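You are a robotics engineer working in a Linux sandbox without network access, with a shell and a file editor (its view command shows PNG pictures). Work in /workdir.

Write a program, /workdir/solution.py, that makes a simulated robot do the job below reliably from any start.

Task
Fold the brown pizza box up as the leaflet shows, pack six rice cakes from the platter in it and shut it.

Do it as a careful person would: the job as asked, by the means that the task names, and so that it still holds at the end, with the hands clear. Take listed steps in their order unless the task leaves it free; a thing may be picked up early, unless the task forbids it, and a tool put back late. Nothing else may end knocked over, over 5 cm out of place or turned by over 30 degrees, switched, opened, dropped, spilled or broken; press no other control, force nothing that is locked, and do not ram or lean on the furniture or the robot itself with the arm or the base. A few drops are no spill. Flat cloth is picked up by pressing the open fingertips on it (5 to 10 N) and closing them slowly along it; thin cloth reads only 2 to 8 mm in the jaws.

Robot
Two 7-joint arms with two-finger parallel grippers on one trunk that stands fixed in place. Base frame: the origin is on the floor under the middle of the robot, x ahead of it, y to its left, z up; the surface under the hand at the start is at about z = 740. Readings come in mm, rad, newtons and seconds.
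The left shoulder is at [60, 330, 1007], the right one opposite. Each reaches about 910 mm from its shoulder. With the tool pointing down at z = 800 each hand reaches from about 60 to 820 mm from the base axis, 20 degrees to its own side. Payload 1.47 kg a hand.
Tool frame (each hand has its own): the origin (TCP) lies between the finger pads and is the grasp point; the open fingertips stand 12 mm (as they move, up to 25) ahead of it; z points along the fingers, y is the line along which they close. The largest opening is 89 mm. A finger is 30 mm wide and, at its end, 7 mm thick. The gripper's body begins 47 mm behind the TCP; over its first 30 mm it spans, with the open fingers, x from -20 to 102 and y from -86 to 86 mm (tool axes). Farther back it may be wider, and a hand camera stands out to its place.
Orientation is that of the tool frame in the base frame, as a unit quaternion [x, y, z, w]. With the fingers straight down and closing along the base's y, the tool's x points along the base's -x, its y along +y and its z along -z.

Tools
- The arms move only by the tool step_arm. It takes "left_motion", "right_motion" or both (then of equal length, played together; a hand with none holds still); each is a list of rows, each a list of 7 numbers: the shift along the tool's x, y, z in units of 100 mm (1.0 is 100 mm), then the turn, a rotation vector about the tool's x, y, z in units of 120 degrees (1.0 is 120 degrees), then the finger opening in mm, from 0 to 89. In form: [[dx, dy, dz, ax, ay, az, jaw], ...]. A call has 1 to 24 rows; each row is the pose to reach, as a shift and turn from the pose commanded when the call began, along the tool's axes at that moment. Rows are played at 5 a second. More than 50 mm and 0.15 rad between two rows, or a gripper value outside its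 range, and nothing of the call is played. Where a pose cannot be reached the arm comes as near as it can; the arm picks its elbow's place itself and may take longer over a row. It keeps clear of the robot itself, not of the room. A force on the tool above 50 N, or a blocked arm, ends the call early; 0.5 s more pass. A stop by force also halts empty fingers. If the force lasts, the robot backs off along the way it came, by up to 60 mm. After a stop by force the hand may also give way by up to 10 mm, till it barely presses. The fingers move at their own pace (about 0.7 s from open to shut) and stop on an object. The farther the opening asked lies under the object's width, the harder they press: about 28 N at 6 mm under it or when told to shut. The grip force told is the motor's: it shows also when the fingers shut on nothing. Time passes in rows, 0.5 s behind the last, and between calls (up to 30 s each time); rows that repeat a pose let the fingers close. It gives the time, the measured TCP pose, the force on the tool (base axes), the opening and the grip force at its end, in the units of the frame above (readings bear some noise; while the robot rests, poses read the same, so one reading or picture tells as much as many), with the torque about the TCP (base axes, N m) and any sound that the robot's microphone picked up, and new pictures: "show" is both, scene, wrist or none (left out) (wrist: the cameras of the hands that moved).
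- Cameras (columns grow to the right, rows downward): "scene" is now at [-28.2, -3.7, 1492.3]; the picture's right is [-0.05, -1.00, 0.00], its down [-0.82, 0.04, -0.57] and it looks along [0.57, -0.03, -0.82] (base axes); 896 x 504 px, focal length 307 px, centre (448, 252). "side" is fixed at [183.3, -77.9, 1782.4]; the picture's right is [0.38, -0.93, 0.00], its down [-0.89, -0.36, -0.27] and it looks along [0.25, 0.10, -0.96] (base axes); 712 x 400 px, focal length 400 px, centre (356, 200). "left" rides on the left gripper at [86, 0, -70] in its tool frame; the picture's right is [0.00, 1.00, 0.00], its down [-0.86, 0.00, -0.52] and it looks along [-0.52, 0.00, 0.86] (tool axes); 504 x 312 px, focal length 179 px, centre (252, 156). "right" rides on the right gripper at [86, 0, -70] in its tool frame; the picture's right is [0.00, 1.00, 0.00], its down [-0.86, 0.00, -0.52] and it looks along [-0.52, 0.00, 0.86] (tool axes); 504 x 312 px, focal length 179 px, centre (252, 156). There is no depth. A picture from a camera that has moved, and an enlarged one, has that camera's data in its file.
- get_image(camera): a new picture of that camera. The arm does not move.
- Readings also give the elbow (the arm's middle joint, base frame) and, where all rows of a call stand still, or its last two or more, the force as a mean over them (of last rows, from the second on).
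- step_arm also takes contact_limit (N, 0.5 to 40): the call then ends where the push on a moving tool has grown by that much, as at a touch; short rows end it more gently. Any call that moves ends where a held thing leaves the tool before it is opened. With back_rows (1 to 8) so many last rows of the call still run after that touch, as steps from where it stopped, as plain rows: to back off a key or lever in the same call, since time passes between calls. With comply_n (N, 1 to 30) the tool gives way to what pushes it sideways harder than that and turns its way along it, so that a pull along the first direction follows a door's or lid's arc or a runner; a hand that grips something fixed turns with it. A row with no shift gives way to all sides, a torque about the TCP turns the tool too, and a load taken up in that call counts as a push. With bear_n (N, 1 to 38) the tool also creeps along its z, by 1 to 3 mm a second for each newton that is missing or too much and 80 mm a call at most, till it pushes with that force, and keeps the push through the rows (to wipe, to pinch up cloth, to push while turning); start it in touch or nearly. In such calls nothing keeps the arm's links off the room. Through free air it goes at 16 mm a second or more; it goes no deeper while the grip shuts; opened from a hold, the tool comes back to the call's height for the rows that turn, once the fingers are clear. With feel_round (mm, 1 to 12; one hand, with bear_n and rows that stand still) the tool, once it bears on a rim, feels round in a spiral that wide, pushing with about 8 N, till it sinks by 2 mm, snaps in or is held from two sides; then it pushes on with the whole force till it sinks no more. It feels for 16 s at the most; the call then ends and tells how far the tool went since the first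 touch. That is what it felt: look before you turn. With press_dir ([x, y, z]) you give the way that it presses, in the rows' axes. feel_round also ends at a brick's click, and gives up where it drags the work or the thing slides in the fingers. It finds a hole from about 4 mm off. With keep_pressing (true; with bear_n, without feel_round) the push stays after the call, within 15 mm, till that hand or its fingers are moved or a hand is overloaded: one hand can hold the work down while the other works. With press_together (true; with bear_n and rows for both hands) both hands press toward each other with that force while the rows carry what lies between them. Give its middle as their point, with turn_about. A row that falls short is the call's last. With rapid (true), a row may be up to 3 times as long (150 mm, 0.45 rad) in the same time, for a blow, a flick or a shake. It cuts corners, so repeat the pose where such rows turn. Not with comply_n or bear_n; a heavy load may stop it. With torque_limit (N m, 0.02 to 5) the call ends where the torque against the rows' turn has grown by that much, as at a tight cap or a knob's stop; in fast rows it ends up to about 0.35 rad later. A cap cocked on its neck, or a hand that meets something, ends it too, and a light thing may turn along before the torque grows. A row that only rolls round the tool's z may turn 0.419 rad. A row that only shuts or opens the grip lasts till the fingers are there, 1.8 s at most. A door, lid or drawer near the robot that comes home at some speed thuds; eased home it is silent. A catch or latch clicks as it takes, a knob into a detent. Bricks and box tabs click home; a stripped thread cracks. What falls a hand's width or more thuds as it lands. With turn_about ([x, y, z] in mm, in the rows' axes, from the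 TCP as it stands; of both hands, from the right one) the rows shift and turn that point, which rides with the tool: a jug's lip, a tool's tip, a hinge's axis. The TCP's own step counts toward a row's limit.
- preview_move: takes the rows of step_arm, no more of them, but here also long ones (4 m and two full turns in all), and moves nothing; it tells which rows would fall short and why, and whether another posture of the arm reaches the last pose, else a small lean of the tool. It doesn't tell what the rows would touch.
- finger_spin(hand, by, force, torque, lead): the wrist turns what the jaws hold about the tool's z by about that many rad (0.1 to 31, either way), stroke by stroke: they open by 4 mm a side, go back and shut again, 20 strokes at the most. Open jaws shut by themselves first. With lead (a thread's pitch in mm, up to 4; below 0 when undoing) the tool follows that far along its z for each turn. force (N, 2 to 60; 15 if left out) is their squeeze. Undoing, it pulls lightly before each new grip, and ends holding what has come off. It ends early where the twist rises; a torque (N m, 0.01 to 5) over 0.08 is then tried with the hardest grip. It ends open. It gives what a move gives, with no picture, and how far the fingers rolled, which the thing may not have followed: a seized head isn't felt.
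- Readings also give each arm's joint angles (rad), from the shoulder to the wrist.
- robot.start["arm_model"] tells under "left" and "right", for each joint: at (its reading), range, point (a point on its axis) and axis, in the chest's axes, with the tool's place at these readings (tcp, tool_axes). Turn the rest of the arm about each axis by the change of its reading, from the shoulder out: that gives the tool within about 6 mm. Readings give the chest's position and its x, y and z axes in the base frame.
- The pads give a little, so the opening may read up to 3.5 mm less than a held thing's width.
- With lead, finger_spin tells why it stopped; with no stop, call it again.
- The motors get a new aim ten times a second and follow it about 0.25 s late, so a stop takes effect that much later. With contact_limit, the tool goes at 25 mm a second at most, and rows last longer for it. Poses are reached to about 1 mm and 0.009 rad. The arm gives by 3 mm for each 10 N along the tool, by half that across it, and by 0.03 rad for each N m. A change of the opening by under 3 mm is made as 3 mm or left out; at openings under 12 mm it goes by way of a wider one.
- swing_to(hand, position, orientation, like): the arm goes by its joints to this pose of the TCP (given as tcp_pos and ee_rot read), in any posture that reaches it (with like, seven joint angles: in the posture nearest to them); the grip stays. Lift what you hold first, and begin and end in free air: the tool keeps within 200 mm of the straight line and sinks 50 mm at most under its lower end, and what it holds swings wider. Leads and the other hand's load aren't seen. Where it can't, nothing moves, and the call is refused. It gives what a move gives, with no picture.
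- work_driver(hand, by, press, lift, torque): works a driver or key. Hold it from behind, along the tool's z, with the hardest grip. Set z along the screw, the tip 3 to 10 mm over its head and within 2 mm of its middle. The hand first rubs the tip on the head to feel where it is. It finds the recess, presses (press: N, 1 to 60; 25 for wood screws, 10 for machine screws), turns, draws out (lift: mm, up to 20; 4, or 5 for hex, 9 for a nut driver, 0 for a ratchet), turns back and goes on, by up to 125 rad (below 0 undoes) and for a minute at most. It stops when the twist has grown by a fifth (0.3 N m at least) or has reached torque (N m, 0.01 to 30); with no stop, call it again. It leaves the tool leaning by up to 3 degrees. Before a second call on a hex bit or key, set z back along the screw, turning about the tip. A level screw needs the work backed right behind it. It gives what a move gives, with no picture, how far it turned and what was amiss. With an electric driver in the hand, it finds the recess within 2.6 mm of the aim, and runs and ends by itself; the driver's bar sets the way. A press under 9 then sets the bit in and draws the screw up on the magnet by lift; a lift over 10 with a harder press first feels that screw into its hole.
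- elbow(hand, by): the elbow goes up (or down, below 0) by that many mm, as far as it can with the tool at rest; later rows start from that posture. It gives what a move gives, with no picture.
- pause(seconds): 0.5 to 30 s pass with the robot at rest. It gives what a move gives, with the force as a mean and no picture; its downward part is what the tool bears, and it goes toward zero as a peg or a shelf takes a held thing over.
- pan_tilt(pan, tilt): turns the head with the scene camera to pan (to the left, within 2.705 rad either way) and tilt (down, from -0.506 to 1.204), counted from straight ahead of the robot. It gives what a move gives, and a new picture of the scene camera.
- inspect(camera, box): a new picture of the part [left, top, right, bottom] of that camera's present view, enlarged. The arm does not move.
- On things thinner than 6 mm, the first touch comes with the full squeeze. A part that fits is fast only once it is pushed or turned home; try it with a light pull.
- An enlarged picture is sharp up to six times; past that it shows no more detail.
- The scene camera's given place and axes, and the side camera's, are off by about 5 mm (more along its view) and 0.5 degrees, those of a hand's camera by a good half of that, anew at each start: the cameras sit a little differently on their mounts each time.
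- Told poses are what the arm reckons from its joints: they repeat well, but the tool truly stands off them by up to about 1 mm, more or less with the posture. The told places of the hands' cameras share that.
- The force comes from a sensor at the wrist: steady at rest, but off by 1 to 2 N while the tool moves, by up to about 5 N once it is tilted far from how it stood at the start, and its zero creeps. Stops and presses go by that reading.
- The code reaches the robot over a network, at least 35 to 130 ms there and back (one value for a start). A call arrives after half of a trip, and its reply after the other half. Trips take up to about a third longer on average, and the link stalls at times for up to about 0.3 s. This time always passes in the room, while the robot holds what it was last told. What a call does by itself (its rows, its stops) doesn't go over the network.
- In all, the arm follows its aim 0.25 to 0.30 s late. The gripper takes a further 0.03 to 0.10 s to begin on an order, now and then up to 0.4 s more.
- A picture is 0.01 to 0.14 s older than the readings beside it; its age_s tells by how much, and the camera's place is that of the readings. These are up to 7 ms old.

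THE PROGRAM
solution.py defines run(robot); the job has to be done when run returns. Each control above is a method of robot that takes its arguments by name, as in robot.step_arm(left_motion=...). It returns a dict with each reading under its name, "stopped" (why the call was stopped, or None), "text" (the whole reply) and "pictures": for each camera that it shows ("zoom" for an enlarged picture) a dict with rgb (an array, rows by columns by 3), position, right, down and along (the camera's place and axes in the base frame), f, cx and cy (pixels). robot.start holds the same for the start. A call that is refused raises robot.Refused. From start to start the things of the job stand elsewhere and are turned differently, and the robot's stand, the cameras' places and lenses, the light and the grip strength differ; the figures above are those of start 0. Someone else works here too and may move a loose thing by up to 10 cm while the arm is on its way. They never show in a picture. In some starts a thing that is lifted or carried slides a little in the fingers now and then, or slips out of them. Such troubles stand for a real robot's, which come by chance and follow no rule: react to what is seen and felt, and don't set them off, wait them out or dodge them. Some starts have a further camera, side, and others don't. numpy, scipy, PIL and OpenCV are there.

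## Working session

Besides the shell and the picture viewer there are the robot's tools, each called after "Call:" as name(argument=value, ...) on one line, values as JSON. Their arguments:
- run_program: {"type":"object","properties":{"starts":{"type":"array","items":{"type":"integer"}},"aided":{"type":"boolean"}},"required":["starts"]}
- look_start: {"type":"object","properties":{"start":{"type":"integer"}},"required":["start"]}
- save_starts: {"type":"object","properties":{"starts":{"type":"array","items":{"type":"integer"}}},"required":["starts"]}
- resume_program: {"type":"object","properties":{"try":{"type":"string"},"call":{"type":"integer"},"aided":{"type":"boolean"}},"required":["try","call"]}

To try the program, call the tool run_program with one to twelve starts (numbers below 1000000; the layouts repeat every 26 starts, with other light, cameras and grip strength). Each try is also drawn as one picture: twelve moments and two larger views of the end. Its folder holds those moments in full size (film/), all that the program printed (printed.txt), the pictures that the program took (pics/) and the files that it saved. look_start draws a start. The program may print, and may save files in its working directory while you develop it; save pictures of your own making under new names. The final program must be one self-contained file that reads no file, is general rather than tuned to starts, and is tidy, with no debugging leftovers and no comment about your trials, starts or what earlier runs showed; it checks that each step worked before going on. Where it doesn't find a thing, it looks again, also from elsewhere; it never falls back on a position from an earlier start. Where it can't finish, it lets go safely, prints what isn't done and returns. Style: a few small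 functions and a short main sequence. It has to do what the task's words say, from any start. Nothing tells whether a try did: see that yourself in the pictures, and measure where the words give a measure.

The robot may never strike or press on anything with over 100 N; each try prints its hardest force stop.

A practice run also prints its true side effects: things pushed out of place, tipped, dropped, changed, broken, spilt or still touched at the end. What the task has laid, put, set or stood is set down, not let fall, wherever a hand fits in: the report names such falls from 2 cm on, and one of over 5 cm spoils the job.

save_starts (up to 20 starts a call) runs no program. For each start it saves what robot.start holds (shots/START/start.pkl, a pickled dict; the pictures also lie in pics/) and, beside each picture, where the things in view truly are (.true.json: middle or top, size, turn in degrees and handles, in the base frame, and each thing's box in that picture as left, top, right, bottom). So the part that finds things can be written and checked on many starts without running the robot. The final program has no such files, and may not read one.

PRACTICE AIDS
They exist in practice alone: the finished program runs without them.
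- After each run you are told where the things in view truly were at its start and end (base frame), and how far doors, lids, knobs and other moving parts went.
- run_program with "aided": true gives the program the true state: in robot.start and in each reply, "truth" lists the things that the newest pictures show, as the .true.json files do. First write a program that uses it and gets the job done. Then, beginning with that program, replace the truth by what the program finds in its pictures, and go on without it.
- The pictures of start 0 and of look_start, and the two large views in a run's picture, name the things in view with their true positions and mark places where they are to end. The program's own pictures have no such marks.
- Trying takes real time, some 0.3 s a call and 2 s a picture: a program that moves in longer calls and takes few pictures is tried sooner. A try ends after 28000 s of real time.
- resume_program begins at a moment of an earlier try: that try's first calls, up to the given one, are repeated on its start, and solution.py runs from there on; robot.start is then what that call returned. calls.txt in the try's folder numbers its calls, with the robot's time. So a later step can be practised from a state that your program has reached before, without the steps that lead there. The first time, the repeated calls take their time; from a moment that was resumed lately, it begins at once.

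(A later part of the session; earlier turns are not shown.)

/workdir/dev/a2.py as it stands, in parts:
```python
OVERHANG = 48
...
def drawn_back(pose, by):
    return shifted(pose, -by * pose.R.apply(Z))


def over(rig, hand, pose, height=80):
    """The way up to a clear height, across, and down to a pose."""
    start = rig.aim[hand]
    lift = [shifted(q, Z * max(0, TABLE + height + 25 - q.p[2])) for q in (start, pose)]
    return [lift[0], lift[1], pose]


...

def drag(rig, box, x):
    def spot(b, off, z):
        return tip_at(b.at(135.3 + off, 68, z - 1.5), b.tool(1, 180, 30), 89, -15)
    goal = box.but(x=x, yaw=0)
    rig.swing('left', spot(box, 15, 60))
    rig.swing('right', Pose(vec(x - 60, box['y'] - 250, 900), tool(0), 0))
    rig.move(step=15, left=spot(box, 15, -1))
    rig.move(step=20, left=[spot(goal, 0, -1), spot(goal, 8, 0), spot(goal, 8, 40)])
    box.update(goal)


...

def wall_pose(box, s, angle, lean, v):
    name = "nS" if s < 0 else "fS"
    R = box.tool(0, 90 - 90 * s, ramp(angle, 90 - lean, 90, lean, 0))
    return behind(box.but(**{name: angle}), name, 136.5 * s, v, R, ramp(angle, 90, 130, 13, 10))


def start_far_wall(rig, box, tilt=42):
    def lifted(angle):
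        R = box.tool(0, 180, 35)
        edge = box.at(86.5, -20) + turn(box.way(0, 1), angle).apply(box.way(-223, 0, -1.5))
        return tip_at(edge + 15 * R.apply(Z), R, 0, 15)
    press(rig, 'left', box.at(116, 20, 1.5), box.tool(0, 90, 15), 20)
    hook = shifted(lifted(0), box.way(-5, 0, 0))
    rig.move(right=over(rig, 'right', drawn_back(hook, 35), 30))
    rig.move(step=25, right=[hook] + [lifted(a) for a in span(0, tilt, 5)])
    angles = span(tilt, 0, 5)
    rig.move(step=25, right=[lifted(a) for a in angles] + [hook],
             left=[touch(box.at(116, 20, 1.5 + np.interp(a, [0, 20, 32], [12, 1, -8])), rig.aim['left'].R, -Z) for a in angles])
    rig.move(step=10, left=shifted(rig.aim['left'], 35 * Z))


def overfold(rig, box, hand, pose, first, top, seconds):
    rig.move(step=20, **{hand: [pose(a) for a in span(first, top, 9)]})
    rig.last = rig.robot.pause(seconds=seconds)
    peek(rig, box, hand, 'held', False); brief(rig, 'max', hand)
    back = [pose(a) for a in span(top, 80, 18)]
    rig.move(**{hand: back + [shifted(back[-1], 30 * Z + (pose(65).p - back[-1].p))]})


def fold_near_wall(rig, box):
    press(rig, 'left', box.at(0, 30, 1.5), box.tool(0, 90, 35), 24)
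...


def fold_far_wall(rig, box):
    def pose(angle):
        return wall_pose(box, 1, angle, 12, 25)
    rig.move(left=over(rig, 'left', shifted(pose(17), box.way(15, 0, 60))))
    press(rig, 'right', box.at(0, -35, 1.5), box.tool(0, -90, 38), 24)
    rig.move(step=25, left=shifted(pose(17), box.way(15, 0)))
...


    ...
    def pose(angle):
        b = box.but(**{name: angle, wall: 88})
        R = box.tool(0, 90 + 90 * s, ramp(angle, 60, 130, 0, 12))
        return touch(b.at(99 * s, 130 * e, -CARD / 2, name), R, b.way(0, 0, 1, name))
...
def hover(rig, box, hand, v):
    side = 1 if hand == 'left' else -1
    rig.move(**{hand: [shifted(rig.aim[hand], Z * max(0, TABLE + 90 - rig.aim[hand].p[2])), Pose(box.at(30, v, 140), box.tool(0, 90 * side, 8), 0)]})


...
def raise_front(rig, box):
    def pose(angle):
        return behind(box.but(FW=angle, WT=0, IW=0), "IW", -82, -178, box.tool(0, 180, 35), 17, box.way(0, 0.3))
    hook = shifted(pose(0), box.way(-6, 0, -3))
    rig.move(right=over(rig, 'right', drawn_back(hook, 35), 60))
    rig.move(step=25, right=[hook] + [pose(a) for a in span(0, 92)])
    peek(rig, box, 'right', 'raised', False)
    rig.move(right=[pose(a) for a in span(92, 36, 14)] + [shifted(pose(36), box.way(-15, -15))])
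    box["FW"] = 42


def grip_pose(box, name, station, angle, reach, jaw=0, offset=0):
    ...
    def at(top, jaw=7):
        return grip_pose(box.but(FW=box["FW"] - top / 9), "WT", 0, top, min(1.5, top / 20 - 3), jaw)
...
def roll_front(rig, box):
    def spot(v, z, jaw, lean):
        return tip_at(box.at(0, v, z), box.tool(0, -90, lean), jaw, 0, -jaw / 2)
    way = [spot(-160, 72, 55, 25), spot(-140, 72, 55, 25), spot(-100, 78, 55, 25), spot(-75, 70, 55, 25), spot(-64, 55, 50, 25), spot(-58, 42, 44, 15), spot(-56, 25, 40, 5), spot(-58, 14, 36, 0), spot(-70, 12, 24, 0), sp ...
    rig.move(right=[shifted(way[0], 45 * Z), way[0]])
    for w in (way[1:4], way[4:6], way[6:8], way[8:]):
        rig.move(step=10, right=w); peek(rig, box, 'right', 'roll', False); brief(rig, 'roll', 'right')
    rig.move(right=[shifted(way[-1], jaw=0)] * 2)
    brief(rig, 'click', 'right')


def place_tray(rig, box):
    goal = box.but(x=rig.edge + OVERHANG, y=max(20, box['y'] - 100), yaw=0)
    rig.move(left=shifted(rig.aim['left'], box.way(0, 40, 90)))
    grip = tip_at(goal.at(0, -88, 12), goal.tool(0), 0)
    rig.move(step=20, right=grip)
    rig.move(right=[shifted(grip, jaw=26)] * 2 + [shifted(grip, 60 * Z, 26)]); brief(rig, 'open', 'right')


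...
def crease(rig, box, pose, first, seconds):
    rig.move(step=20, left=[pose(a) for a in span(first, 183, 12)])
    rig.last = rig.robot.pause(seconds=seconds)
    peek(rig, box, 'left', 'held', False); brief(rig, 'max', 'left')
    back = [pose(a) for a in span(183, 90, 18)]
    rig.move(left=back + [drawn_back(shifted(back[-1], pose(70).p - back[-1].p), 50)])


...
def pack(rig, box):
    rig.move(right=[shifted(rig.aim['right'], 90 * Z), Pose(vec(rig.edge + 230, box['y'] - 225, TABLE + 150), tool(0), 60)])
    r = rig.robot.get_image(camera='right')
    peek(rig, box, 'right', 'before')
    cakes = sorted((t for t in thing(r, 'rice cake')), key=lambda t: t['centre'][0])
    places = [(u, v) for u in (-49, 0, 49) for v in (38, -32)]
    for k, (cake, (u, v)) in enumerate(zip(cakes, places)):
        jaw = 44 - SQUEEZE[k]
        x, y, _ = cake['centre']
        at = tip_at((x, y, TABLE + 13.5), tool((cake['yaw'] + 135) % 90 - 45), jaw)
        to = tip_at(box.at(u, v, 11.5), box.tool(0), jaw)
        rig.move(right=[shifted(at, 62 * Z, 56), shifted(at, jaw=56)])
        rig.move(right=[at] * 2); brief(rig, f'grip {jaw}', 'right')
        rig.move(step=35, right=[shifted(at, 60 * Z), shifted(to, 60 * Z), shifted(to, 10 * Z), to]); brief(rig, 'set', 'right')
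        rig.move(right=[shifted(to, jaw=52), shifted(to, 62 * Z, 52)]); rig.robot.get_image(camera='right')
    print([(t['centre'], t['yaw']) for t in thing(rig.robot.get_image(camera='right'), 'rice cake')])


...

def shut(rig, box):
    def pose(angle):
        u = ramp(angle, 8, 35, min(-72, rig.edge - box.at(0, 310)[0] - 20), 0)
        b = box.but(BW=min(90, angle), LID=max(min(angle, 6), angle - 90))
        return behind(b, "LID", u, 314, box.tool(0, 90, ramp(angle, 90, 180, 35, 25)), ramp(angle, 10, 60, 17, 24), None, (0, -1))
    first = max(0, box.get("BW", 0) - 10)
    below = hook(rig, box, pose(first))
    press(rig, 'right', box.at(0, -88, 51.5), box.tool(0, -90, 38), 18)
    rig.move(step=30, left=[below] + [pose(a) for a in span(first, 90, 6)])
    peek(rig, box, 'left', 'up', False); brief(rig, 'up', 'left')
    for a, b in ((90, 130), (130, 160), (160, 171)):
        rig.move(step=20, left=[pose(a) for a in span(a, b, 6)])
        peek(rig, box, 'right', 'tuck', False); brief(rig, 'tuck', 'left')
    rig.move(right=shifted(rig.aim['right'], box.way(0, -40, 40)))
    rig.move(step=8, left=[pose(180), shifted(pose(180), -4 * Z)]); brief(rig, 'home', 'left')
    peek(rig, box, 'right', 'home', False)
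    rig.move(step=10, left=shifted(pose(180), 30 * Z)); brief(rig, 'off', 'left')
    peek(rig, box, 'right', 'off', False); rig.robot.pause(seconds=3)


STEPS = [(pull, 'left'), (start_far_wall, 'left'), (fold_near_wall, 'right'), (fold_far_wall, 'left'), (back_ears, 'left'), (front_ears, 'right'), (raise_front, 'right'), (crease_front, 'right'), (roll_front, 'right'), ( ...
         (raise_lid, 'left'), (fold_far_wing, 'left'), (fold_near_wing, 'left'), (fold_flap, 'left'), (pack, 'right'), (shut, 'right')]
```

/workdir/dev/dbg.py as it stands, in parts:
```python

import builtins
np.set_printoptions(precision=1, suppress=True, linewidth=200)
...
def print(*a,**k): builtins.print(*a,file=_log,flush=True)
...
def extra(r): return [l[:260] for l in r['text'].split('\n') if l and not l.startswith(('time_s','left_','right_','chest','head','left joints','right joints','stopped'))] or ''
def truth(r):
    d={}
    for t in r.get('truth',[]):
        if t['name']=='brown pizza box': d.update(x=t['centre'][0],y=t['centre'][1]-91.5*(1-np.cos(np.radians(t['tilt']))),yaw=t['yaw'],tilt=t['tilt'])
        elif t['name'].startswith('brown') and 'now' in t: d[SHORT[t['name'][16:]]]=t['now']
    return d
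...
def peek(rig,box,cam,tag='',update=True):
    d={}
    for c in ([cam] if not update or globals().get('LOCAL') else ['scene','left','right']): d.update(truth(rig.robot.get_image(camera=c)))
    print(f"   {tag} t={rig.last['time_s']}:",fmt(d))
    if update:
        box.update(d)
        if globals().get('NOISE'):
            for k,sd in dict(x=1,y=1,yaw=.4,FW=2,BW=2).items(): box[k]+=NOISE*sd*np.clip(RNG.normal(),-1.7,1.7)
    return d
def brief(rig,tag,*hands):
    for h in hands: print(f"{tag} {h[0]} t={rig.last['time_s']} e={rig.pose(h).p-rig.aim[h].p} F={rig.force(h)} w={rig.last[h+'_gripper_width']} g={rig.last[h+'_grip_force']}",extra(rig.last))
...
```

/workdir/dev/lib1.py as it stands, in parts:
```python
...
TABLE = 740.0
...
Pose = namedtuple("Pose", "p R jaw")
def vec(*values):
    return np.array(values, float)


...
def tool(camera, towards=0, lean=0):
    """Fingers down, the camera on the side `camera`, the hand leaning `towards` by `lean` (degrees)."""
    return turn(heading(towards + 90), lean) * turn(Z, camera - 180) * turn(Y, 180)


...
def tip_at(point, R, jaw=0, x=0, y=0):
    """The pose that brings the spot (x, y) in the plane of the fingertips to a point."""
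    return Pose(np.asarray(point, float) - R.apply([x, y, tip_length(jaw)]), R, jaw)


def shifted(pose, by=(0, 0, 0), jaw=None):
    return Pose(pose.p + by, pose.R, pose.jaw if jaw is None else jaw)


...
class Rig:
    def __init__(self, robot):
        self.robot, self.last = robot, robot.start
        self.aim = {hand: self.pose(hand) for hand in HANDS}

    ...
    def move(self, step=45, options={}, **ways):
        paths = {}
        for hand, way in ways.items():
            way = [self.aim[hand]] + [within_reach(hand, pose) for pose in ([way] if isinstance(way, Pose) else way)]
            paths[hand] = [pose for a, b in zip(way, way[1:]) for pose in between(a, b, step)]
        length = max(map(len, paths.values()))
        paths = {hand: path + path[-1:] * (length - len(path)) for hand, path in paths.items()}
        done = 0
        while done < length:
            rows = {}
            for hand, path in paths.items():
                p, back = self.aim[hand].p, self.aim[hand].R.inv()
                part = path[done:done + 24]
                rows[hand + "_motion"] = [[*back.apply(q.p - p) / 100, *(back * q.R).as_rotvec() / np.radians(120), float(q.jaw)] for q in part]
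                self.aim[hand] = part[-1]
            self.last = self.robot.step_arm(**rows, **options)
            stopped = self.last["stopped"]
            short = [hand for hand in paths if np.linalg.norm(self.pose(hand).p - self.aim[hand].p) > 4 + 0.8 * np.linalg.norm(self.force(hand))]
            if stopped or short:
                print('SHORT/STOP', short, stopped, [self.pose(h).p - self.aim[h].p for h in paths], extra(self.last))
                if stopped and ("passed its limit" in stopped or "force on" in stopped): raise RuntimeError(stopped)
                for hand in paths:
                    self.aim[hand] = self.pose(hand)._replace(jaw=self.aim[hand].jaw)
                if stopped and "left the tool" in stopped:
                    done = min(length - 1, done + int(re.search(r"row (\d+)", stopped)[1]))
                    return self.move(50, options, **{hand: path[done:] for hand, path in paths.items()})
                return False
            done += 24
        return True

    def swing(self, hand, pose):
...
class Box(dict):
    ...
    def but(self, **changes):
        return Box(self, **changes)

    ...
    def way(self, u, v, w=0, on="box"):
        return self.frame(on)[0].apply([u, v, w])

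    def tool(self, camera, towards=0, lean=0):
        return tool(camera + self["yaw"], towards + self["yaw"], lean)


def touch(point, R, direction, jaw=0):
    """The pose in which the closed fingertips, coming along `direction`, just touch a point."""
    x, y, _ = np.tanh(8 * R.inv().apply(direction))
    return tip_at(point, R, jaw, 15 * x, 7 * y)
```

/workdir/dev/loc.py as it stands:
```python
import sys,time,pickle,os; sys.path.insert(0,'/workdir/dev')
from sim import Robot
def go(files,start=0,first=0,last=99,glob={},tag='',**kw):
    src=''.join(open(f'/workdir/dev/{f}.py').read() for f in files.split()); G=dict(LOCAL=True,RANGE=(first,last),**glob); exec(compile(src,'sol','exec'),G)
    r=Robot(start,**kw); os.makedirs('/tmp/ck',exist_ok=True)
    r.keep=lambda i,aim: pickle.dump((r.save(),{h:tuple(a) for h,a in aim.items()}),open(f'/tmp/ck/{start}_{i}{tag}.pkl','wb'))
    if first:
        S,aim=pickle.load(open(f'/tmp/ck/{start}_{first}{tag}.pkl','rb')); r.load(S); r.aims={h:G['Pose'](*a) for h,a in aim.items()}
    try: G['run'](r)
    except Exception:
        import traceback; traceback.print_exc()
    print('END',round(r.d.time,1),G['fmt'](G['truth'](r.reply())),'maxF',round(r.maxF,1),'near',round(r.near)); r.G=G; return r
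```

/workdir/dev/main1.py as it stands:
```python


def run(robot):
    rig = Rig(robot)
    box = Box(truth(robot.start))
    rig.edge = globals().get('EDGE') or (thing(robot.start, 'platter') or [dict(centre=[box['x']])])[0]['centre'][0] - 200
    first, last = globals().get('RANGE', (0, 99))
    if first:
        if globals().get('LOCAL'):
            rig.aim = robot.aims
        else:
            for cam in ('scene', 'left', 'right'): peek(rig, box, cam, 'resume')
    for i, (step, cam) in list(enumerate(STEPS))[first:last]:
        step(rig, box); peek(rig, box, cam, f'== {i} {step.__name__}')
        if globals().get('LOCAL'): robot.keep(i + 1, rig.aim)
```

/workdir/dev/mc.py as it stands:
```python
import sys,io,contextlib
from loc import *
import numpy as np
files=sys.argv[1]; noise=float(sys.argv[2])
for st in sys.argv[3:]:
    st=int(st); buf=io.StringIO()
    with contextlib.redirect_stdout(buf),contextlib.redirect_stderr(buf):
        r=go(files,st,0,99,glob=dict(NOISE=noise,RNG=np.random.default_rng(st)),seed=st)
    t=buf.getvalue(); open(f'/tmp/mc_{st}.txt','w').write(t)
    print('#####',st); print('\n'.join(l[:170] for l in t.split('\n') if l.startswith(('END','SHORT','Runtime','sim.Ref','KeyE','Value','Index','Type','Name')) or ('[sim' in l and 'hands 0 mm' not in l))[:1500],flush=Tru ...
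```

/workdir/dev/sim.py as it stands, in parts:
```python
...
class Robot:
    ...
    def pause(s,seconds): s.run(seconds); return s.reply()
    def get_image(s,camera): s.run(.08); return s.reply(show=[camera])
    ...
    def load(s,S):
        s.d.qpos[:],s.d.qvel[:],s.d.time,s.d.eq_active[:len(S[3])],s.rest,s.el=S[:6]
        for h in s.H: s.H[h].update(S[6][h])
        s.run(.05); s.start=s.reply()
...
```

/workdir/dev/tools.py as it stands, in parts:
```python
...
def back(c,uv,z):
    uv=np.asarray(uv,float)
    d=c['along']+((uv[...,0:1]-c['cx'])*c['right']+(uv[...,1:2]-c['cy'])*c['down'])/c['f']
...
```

```bash
cd /workdir/dev; python3 - <<'E'
s=open('a2.py').read()
a=s.index('def drag('); b=s.index('def wall_pose')
s=s[:a]+'''def survey(rig, box):
    for hand, side in (('left', 1), ('right', -1)):
        rig.swing(hand, Pose(vec(min(box['x'], 600), box['y'] + 30 + 150 * side, TABLE + 190), tool(0, 180 - 40 * side, 28), 89))
    rig.home = dict(box)


def pull(rig, box):
    def spot(b, off, z):
        return tip_at(b.at(135.3 + off, 68, z - 1.5), b.tool(1, 180, 30), 89, -15)
    goal = box.but(x=rig.edge + OVERHANG, yaw=0)
    rig.move(left=[spot(box, 15, 70), spot(box, 15, 25)], right=Pose(goal.at(30, -190, 150), tool(0, -90, 15), 0))
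    rig.move(step=13, left=spot(box, 15, -1))
    rig.move(step=20, left=[spot(goal, 0, -1), spot(goal, 8, 0), spot(goal, 8, 40)])
    box.update(goal)
    hover(rig, box, 'left', 110)


'''+s[b:]
s=s.replace("STEPS = [(pull","STEPS = [(survey, 'left'), (pull").replace("(shut, 'right')]","(shut, 'right'), (put_back, 'right')]")
s=s.replace("    rig.move(step=10, left=shifted(rig.aim['left'], 35 * Z))\n","    rig.move(step=10, left=shifted(rig.aim['left'], 20 * Z))\n    hover(rig, box, 'left', 110)\n")
s=s.replace("box.tool(0, 90, 35), 24)\n    overfold(rig, box, 'right', lambda a: wall_pose(box, -1, a, 35, -20), 0, 157, 7)","box.tool(0, 90, 35), 24)\n    peek(rig, box, 'right', 'pressed')\n    overfold(rig, box, 'right', lambda a: wall_pose(box, -1, a, 35, -20), 0, 155, 7)\n    hover(rig, box, 'right', -110)")
s=s.replace("    rig.move(step=25, left=shifted(pose(17), box.way(15, 0)))\n    overfold(rig, box, 'left', pose, 17, 161, 7)","    peek(rig, box, 'left', 'pressed')\n    rig.move(step=25, left=shifted(pose(17), box.way(15, 0)))\n    overfold(rig, box, 'left', pose, 17, 159, 7)\n    hover(rig, box, 'left', 110)")
s=s.replace('''    box["FW"] = 42
''','''    box["FW"] = 42
    hover(rig, box, 'right', -190)
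''')
s=s.replace('''    rig.move(right=[shifted(way[-1], jaw=0)] * 2)
    brief(rig, 'click', 'right')
''','''    rig.move(right=[shifted(way[-1], jaw=0)] * 2)
    brief(rig, 'click', 'right'); peek(rig, box, 'right', 'squeezed')
    if not rig.clicks:
        rig.move(step=3, right=shifted(rig.aim['right'], -6 * Z)); brief(rig, 'slide', 'right'); peek(rig, box, 'right', 'slid')
    if not rig.clicks:
        R = box.tool(0, 120, 40)
        rig.move(left=[shifted(rig.aim['left'], 90 * Z), touch(box.at(-62, -87, 70), R, -Z)])
        rig.move(step=5, options=dict(contact_limit=25), left=touch(box.at(-62, -87, 36), R, -Z)); brief(rig, 'top', 'left'); peek(rig, box, 'right', 'top')
        rig.move(left=shifted(rig.aim['left'], box.way(0, 130, 30)))
''')
s=s.replace("    rig.move(left=shifted(rig.aim['left'], box.way(0, 40, 90)))\n    grip = tip_at(goal.at(0, -88, 12), goal.tool(0), 0)","    hover(rig, box, 'left', 130)\n    grip = tip_at(goal.at(0, -88, 12), goal.tool(0), 0)")
s=s.replace("[shifted(grip, 60 * Z, 26)]); brief(rig, 'open', 'right')","[shifted(grip, 60 * Z, 26), Pose(goal.at(30, -80, 140), goal.tool(0, -90, 8), 0)]); brief(rig, 'open', 'right')")
s=s.replace("[drawn_back(shifted(back[-1], pose(70).p - back[-1].p), 50)])","[drawn_back(shifted(back[-1], pose(70).p - back[-1].p), 50), Pose(box.at(30, 370, 130), box.tool(0, 90, 30), 0)])")
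s=s.replace('''def shut(rig, box):''','''def put_back(rig, box):
    def hands(b, off, z=20):
        return dict(left=tip_at(b.at(-103.5 - off, 0, z), b.tool(0), 80), right=tip_at(b.at(0, -100.5 - off, z), b.tool(0, -90, 15), 0))
    goal = box.but(x=rig.home['x'], y=rig.home['y'], yaw=0)
    rig.move(**{hand: over(rig, hand, pose, 90) for hand, pose in hands(box, 10).items()})
    rig.move(step=16, **{hand: [hands(box, 0)[hand], pose, hands(goal, 8)[hand]] for hand, pose in hands(goal, 0).items()})
    box.update(goal)
    rig.move(left=[hands(goal, 8, 90)['left'], Pose(box.at(0, 130, 170), tool(0, 140, 20), 0)], right=[hands(goal, 8, 90)['right'], Pose(box.at(0, -130, 170), tool(0, -140, 20), 0)])


def shut(rig, box):''')
s=s.replace("    peek(rig, box, 'right', 'off', False); rig.robot.pause(seconds=3)","    peek(rig, box, 'right', 'off', False)\n    rig.move(left=Pose(box.at(30, 60, 150), box.tool(0, 90, 15), 0), right=Pose(box.at(30, -150, 140), box.tool(0, -90, 15), 0))")
s=s.replace("rig.robot.get_image(camera='right')\n    print","peek(rig, box, 'right', 'cake', False)\n    print")
open('a2.py','w').write(s)
s=open('lib1.py').read()
s=s.replace("self.robot, self.last = robot, robot.start","self.robot, self.last, self.clicks = robot, robot.start, 0")
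s=s.replace('''            stopped = self.last["stopped"]
''','''            stopped = self.last["stopped"]
            self.clicks += "click" in self.last["text"]
            if "sound" in self.last["text"] or "click" in self.last["text"]: print('SOUND', self.last["time_s"], extra(self.last))
''')
open('lib1.py','w').write(s)
s=open('dbg.py').read()
s=s.replace("""d.update(truth(rig.robot.get_image(camera=c)))
""","""
        r=rig.robot.get_image(camera=c); d.update(truth(r)); shots.append(dict(cam=c,position=[float(x) for x in r['pictures'][c]['position']],truth=r.get('truth')))
    if not globals().get('LOCAL'):
        with open('looks.jsonl','a') as f: f.write(json.dumps(dict(tag=tag,t=r['time_s'],shots=shots,prior=box,seen=d,edge=rig.edge,readings={k:v for k,v in r.items() if k.startswith(('left_','right_'))}),default=float)+'\\n')
""").replace("    d={}\n    for c in","    d={}; shots=[]\n    for c in").replace("import builtins","import builtins, json")
s=s.replace("([cam] if not update or globals().get('LOCAL') else","([cam] if globals().get('LOCAL') or tag=='cake' else ['left','right'] if not update else")
open('dbg.py','w').write(s)
E
(python3 mc.py 'lib1 dbg a2 main1' 0.5 2  > /tmp/o1 &  python3 mc.py 'lib1 dbg a2 main1' 0.5 7 > /tmp/o2; wait); cat /tmp/o1 /tmp/o2; grep -n "==" /tmp/mc_2.txt | cut -c1-70; python3 -c "
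import json; L=json.load(open('layouts.json')); print({k:(v[0][:2],v[1][0]) for k,v in L.items()})"
```

```text
##### 2
  [sim 197.1] hands 19 mm apart: leftt1 rightc0
  [sim 206.0] hands 15 mm apart: leftc1 rightc0
END 283.8 x=644 y=117 yaw=-0.0 nS=89 fS=88 nFE=89 fFE=89 nBE=91 fBE=91 FW=89 WT=90 IW=89 BW=90 LID=90 nW=94 fW=93 FL=99 maxF 40.5 near 15
##### 7
  [sim 159.7] leftcam touches FL 0.6 N
  [sim 196.9] hands 19 mm apart: leftt1 rightc0
  [sim 205.7] hands 15 mm apart: leftc1 rightc0
END 283.5 x=494 y=118 yaw=-0.0 nS=89 fS=89 nFE=89 fFE=89 nBE=92 fBE=91 FW=89 WT=92 IW=88 BW=90 LID=90 nW=94 fW=93 FL=99 maxF 43.0 near 0
1:   == 0 survey t=6.1: x=650 y=116 yaw=0.0
2:   == 1 pull t=13.6: x=503 y=118 yaw=-0.5
4:   == 2 start_far_wall t=27.4: x=506 y=117 yaw=-0.2 fS=19
9:   == 3 fold_near_wall t=46.9: x=510 y=117 yaw=0.4 nS=82 fS=19
14:   == 4 fold_far_wall t=68.6: x=506 y=117 yaw=0.8 nS=82 fS=83
15:   == 5 back_ears t=87.0: x=506 y=117 yaw=0.9 nS=82 fS=83 nBE=91 fB
19:   == 6 front_ears t=118.7: x=502 y=117 yaw=0.6 nS=82 fS=83 nFE=91 
21:   == 7 raise_front t=128.1: x=507 y=117 yaw=3.8 nS=82 fS=83 nFE=91
24:   == 8 crease_front t=138.5: x=507 y=117 yaw=3.8 nS=82 fS=83 nFE=9
36:   == 9 roll_front t=147.3: x=507 y=118 yaw=3.8 nS=89 fS=89 nFE=90 
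38:   == 10 place_tray t=152.7: x=498 y=21 yaw=0.0 nS=88 fS=89 nFE=89 
41:   == 11 raise_lid t=164.7: x=498 y=21 yaw=0.1 nS=88 fS=88 nFE=89 f
46:   == 12 fold_far_wing t=179.1: x=491 y=20 yaw=-1.6 tilt=35 nS=88 f
49:   == 13 fold_near_wing t=190.3: x=492 y=19 yaw=-1.4 tilt=35 nS=88 
54:   == 14 fold_flap t=208.5: x=493 y=18 yaw=-1.4 tilt=35 nS=88 fS=88
75:   == 15 pack t=257.6: x=512 y=9 yaw=2.9 nS=88 fS=88 nFE=89 fFE=89 
90:   == 16 shut t=276.3: x=512 y=9 yaw=2.9 nS=88 fS=88 nFE=89 fFE=89 
91:   == 17 put_back t=283.7: x=644 y=117 yaw=-0.0 nS=89 fS=88 nFE=89 
{'0': ([463.0, 117.0], 500.0), '1': ([600.0, 116.0], 600.0), '2': ([650.0, 116.0], 650.0), '3': ([600.0, 116.0], 600.0), '4': ([600.0, 116.0], 600.0), '5': ([600.0, 116.0], 600.0), '6': ([600.0, 116.0], 600.0), '7': ([500.0, 116.0], 500.0), '8': ([600.0, 116.0], 600.0), '9': ([500.0, 116.0], 500.0), '10': ([600.0, 116.0], 600.0), '11': ([500.0, 66.0], 500.0), '12': ([650.0, 116.0], 650.0), '13': ([600.0, 116.0], 600.0), '14': ([600.0, 116.0], 600.0), '15': ([600.0, 116.0], 600.0), '16': ([500.0, 16.0], 500.0), '17': ([550.0, 66.0], 550.0), '18': ([600.0, 116.0], 600.0), '19': ([600.0, 116.0], 600.0), '20': ([550.0, 66.0], 550.0), '21': ([500.0, 16.0], 500.0), '22': ([600.0, 116.0], 600.0), '23': ([500.0, 116.0], 500.0), '24': ([500.0, 66.0], 500.0), '25': ([600.0, 66.0], 600.0), '26': ([463.0, 117.0], 500.0), '52': ([463.0, 117.0], 500.0), '78': ([463.0, 117.0], 500)}
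```

```bash
cd /workdir/dev; sed -i "s/rig.move(right=\[shifted(rig.aim\['right'\], 90 \* Z), Pose(vec(rig.edge + 230/rig.move(step=25, right=[touch(box.but(BW=a, LID=0).at(0, 240, 1.5, 'LID'), rig.aim['right'].R, -Z) for a in span(0, 48, 8)])\n    rig.move(right=[Pose(box.at(0, 70, 150), box.tool(0, -90, 15), 0), Pose(vec(rig.edge + 230/" a2.py; python3 -c "
from loc import *
r=go('lib1 dbg a2 main1',2,15,16)" | grep -v "^grip\|^set" | cut -c1-150
cd ..; cat dev/lib1.py dev/dbg.py dev/a2.py dev/main1.py > solution.py
```

```text
   before t=213.3: x=493 y=16 yaw=-1.3 nS=88 fS=88 nFE=89 fFE=89 nBE=91 fBE=91 FW=89 WT=89 IW=90 BW=33 LID=-2 nW=94 fW=93 FL=99
   cake t=220.8: x=493 y=16 yaw=-1.3 nS=88 fS=88 nFE=89 fFE=89 nBE=91 fBE=91 FW=89 WT=89 IW=90 BW=34 LID=-2 nW=94 fW=93 FL=99
   cake t=228.0: x=493 y=16 yaw=-1.3 nS=88 fS=88 nFE=89 fFE=89 nBE=91 fBE=91 FW=89 WT=89 IW=90 BW=34 LID=-2 nW=94 fW=93 FL=99
   cake t=236.2: x=493 y=16 yaw=-1.3 nS=88 fS=88 nFE=89 fFE=89 nBE=91 fBE=91 FW=89 WT=89 IW=90 BW=34 LID=-2 nW=94 fW=93 FL=99
   cake t=243.8: x=493 y=16 yaw=-1.3 nS=88 fS=88 nFE=89 fFE=89 nBE=91 fBE=91 FW=89 WT=89 IW=90 BW=34 LID=-2 nW=94 fW=93 FL=99
   cake t=252.3: x=493 y=16 yaw=-1.3 nS=88 fS=88 nFE=89 fFE=89 nBE=91 fBE=91 FW=89 WT=89 IW=90 BW=34 LID=-2 nW=94 fW=93 FL=99
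   cake t=259.9: x=493 y=16 yaw=-1.3 nS=88 fS=88 nFE=89 fFE=89 nBE=91 fBE=91 FW=89 WT=89 IW=90 BW=34 LID=-2 nW=94 fW=93 FL=99
[([444.8, 55.3, 757.0], np.float64(-91.3)), ([443.2, -14.7, 757.0], np.float64(-91.3)), ([493.8, 54.2, 757.0], np.float64(-91.3)), ([492.2, -15.8, 757
   == 15 pack t=259.9: x=493 y=16 yaw=-1.3 nS=88 fS=88 nFE=89 fFE=89 nBE=91 fBE=91 FW=89 WT=89 IW=90 BW=34 LID=-2 nW=94 fW=93 FL=99
END 260.1 x=493 y=16 yaw=-1.3 nS=88 fS=88 nFE=89 fFE=89 nBE=91 fBE=91 FW=89 WT=89 IW=90 BW=34 LID=-2 nW=94 fW=93 FL=99 maxF 22.1 near 30
```

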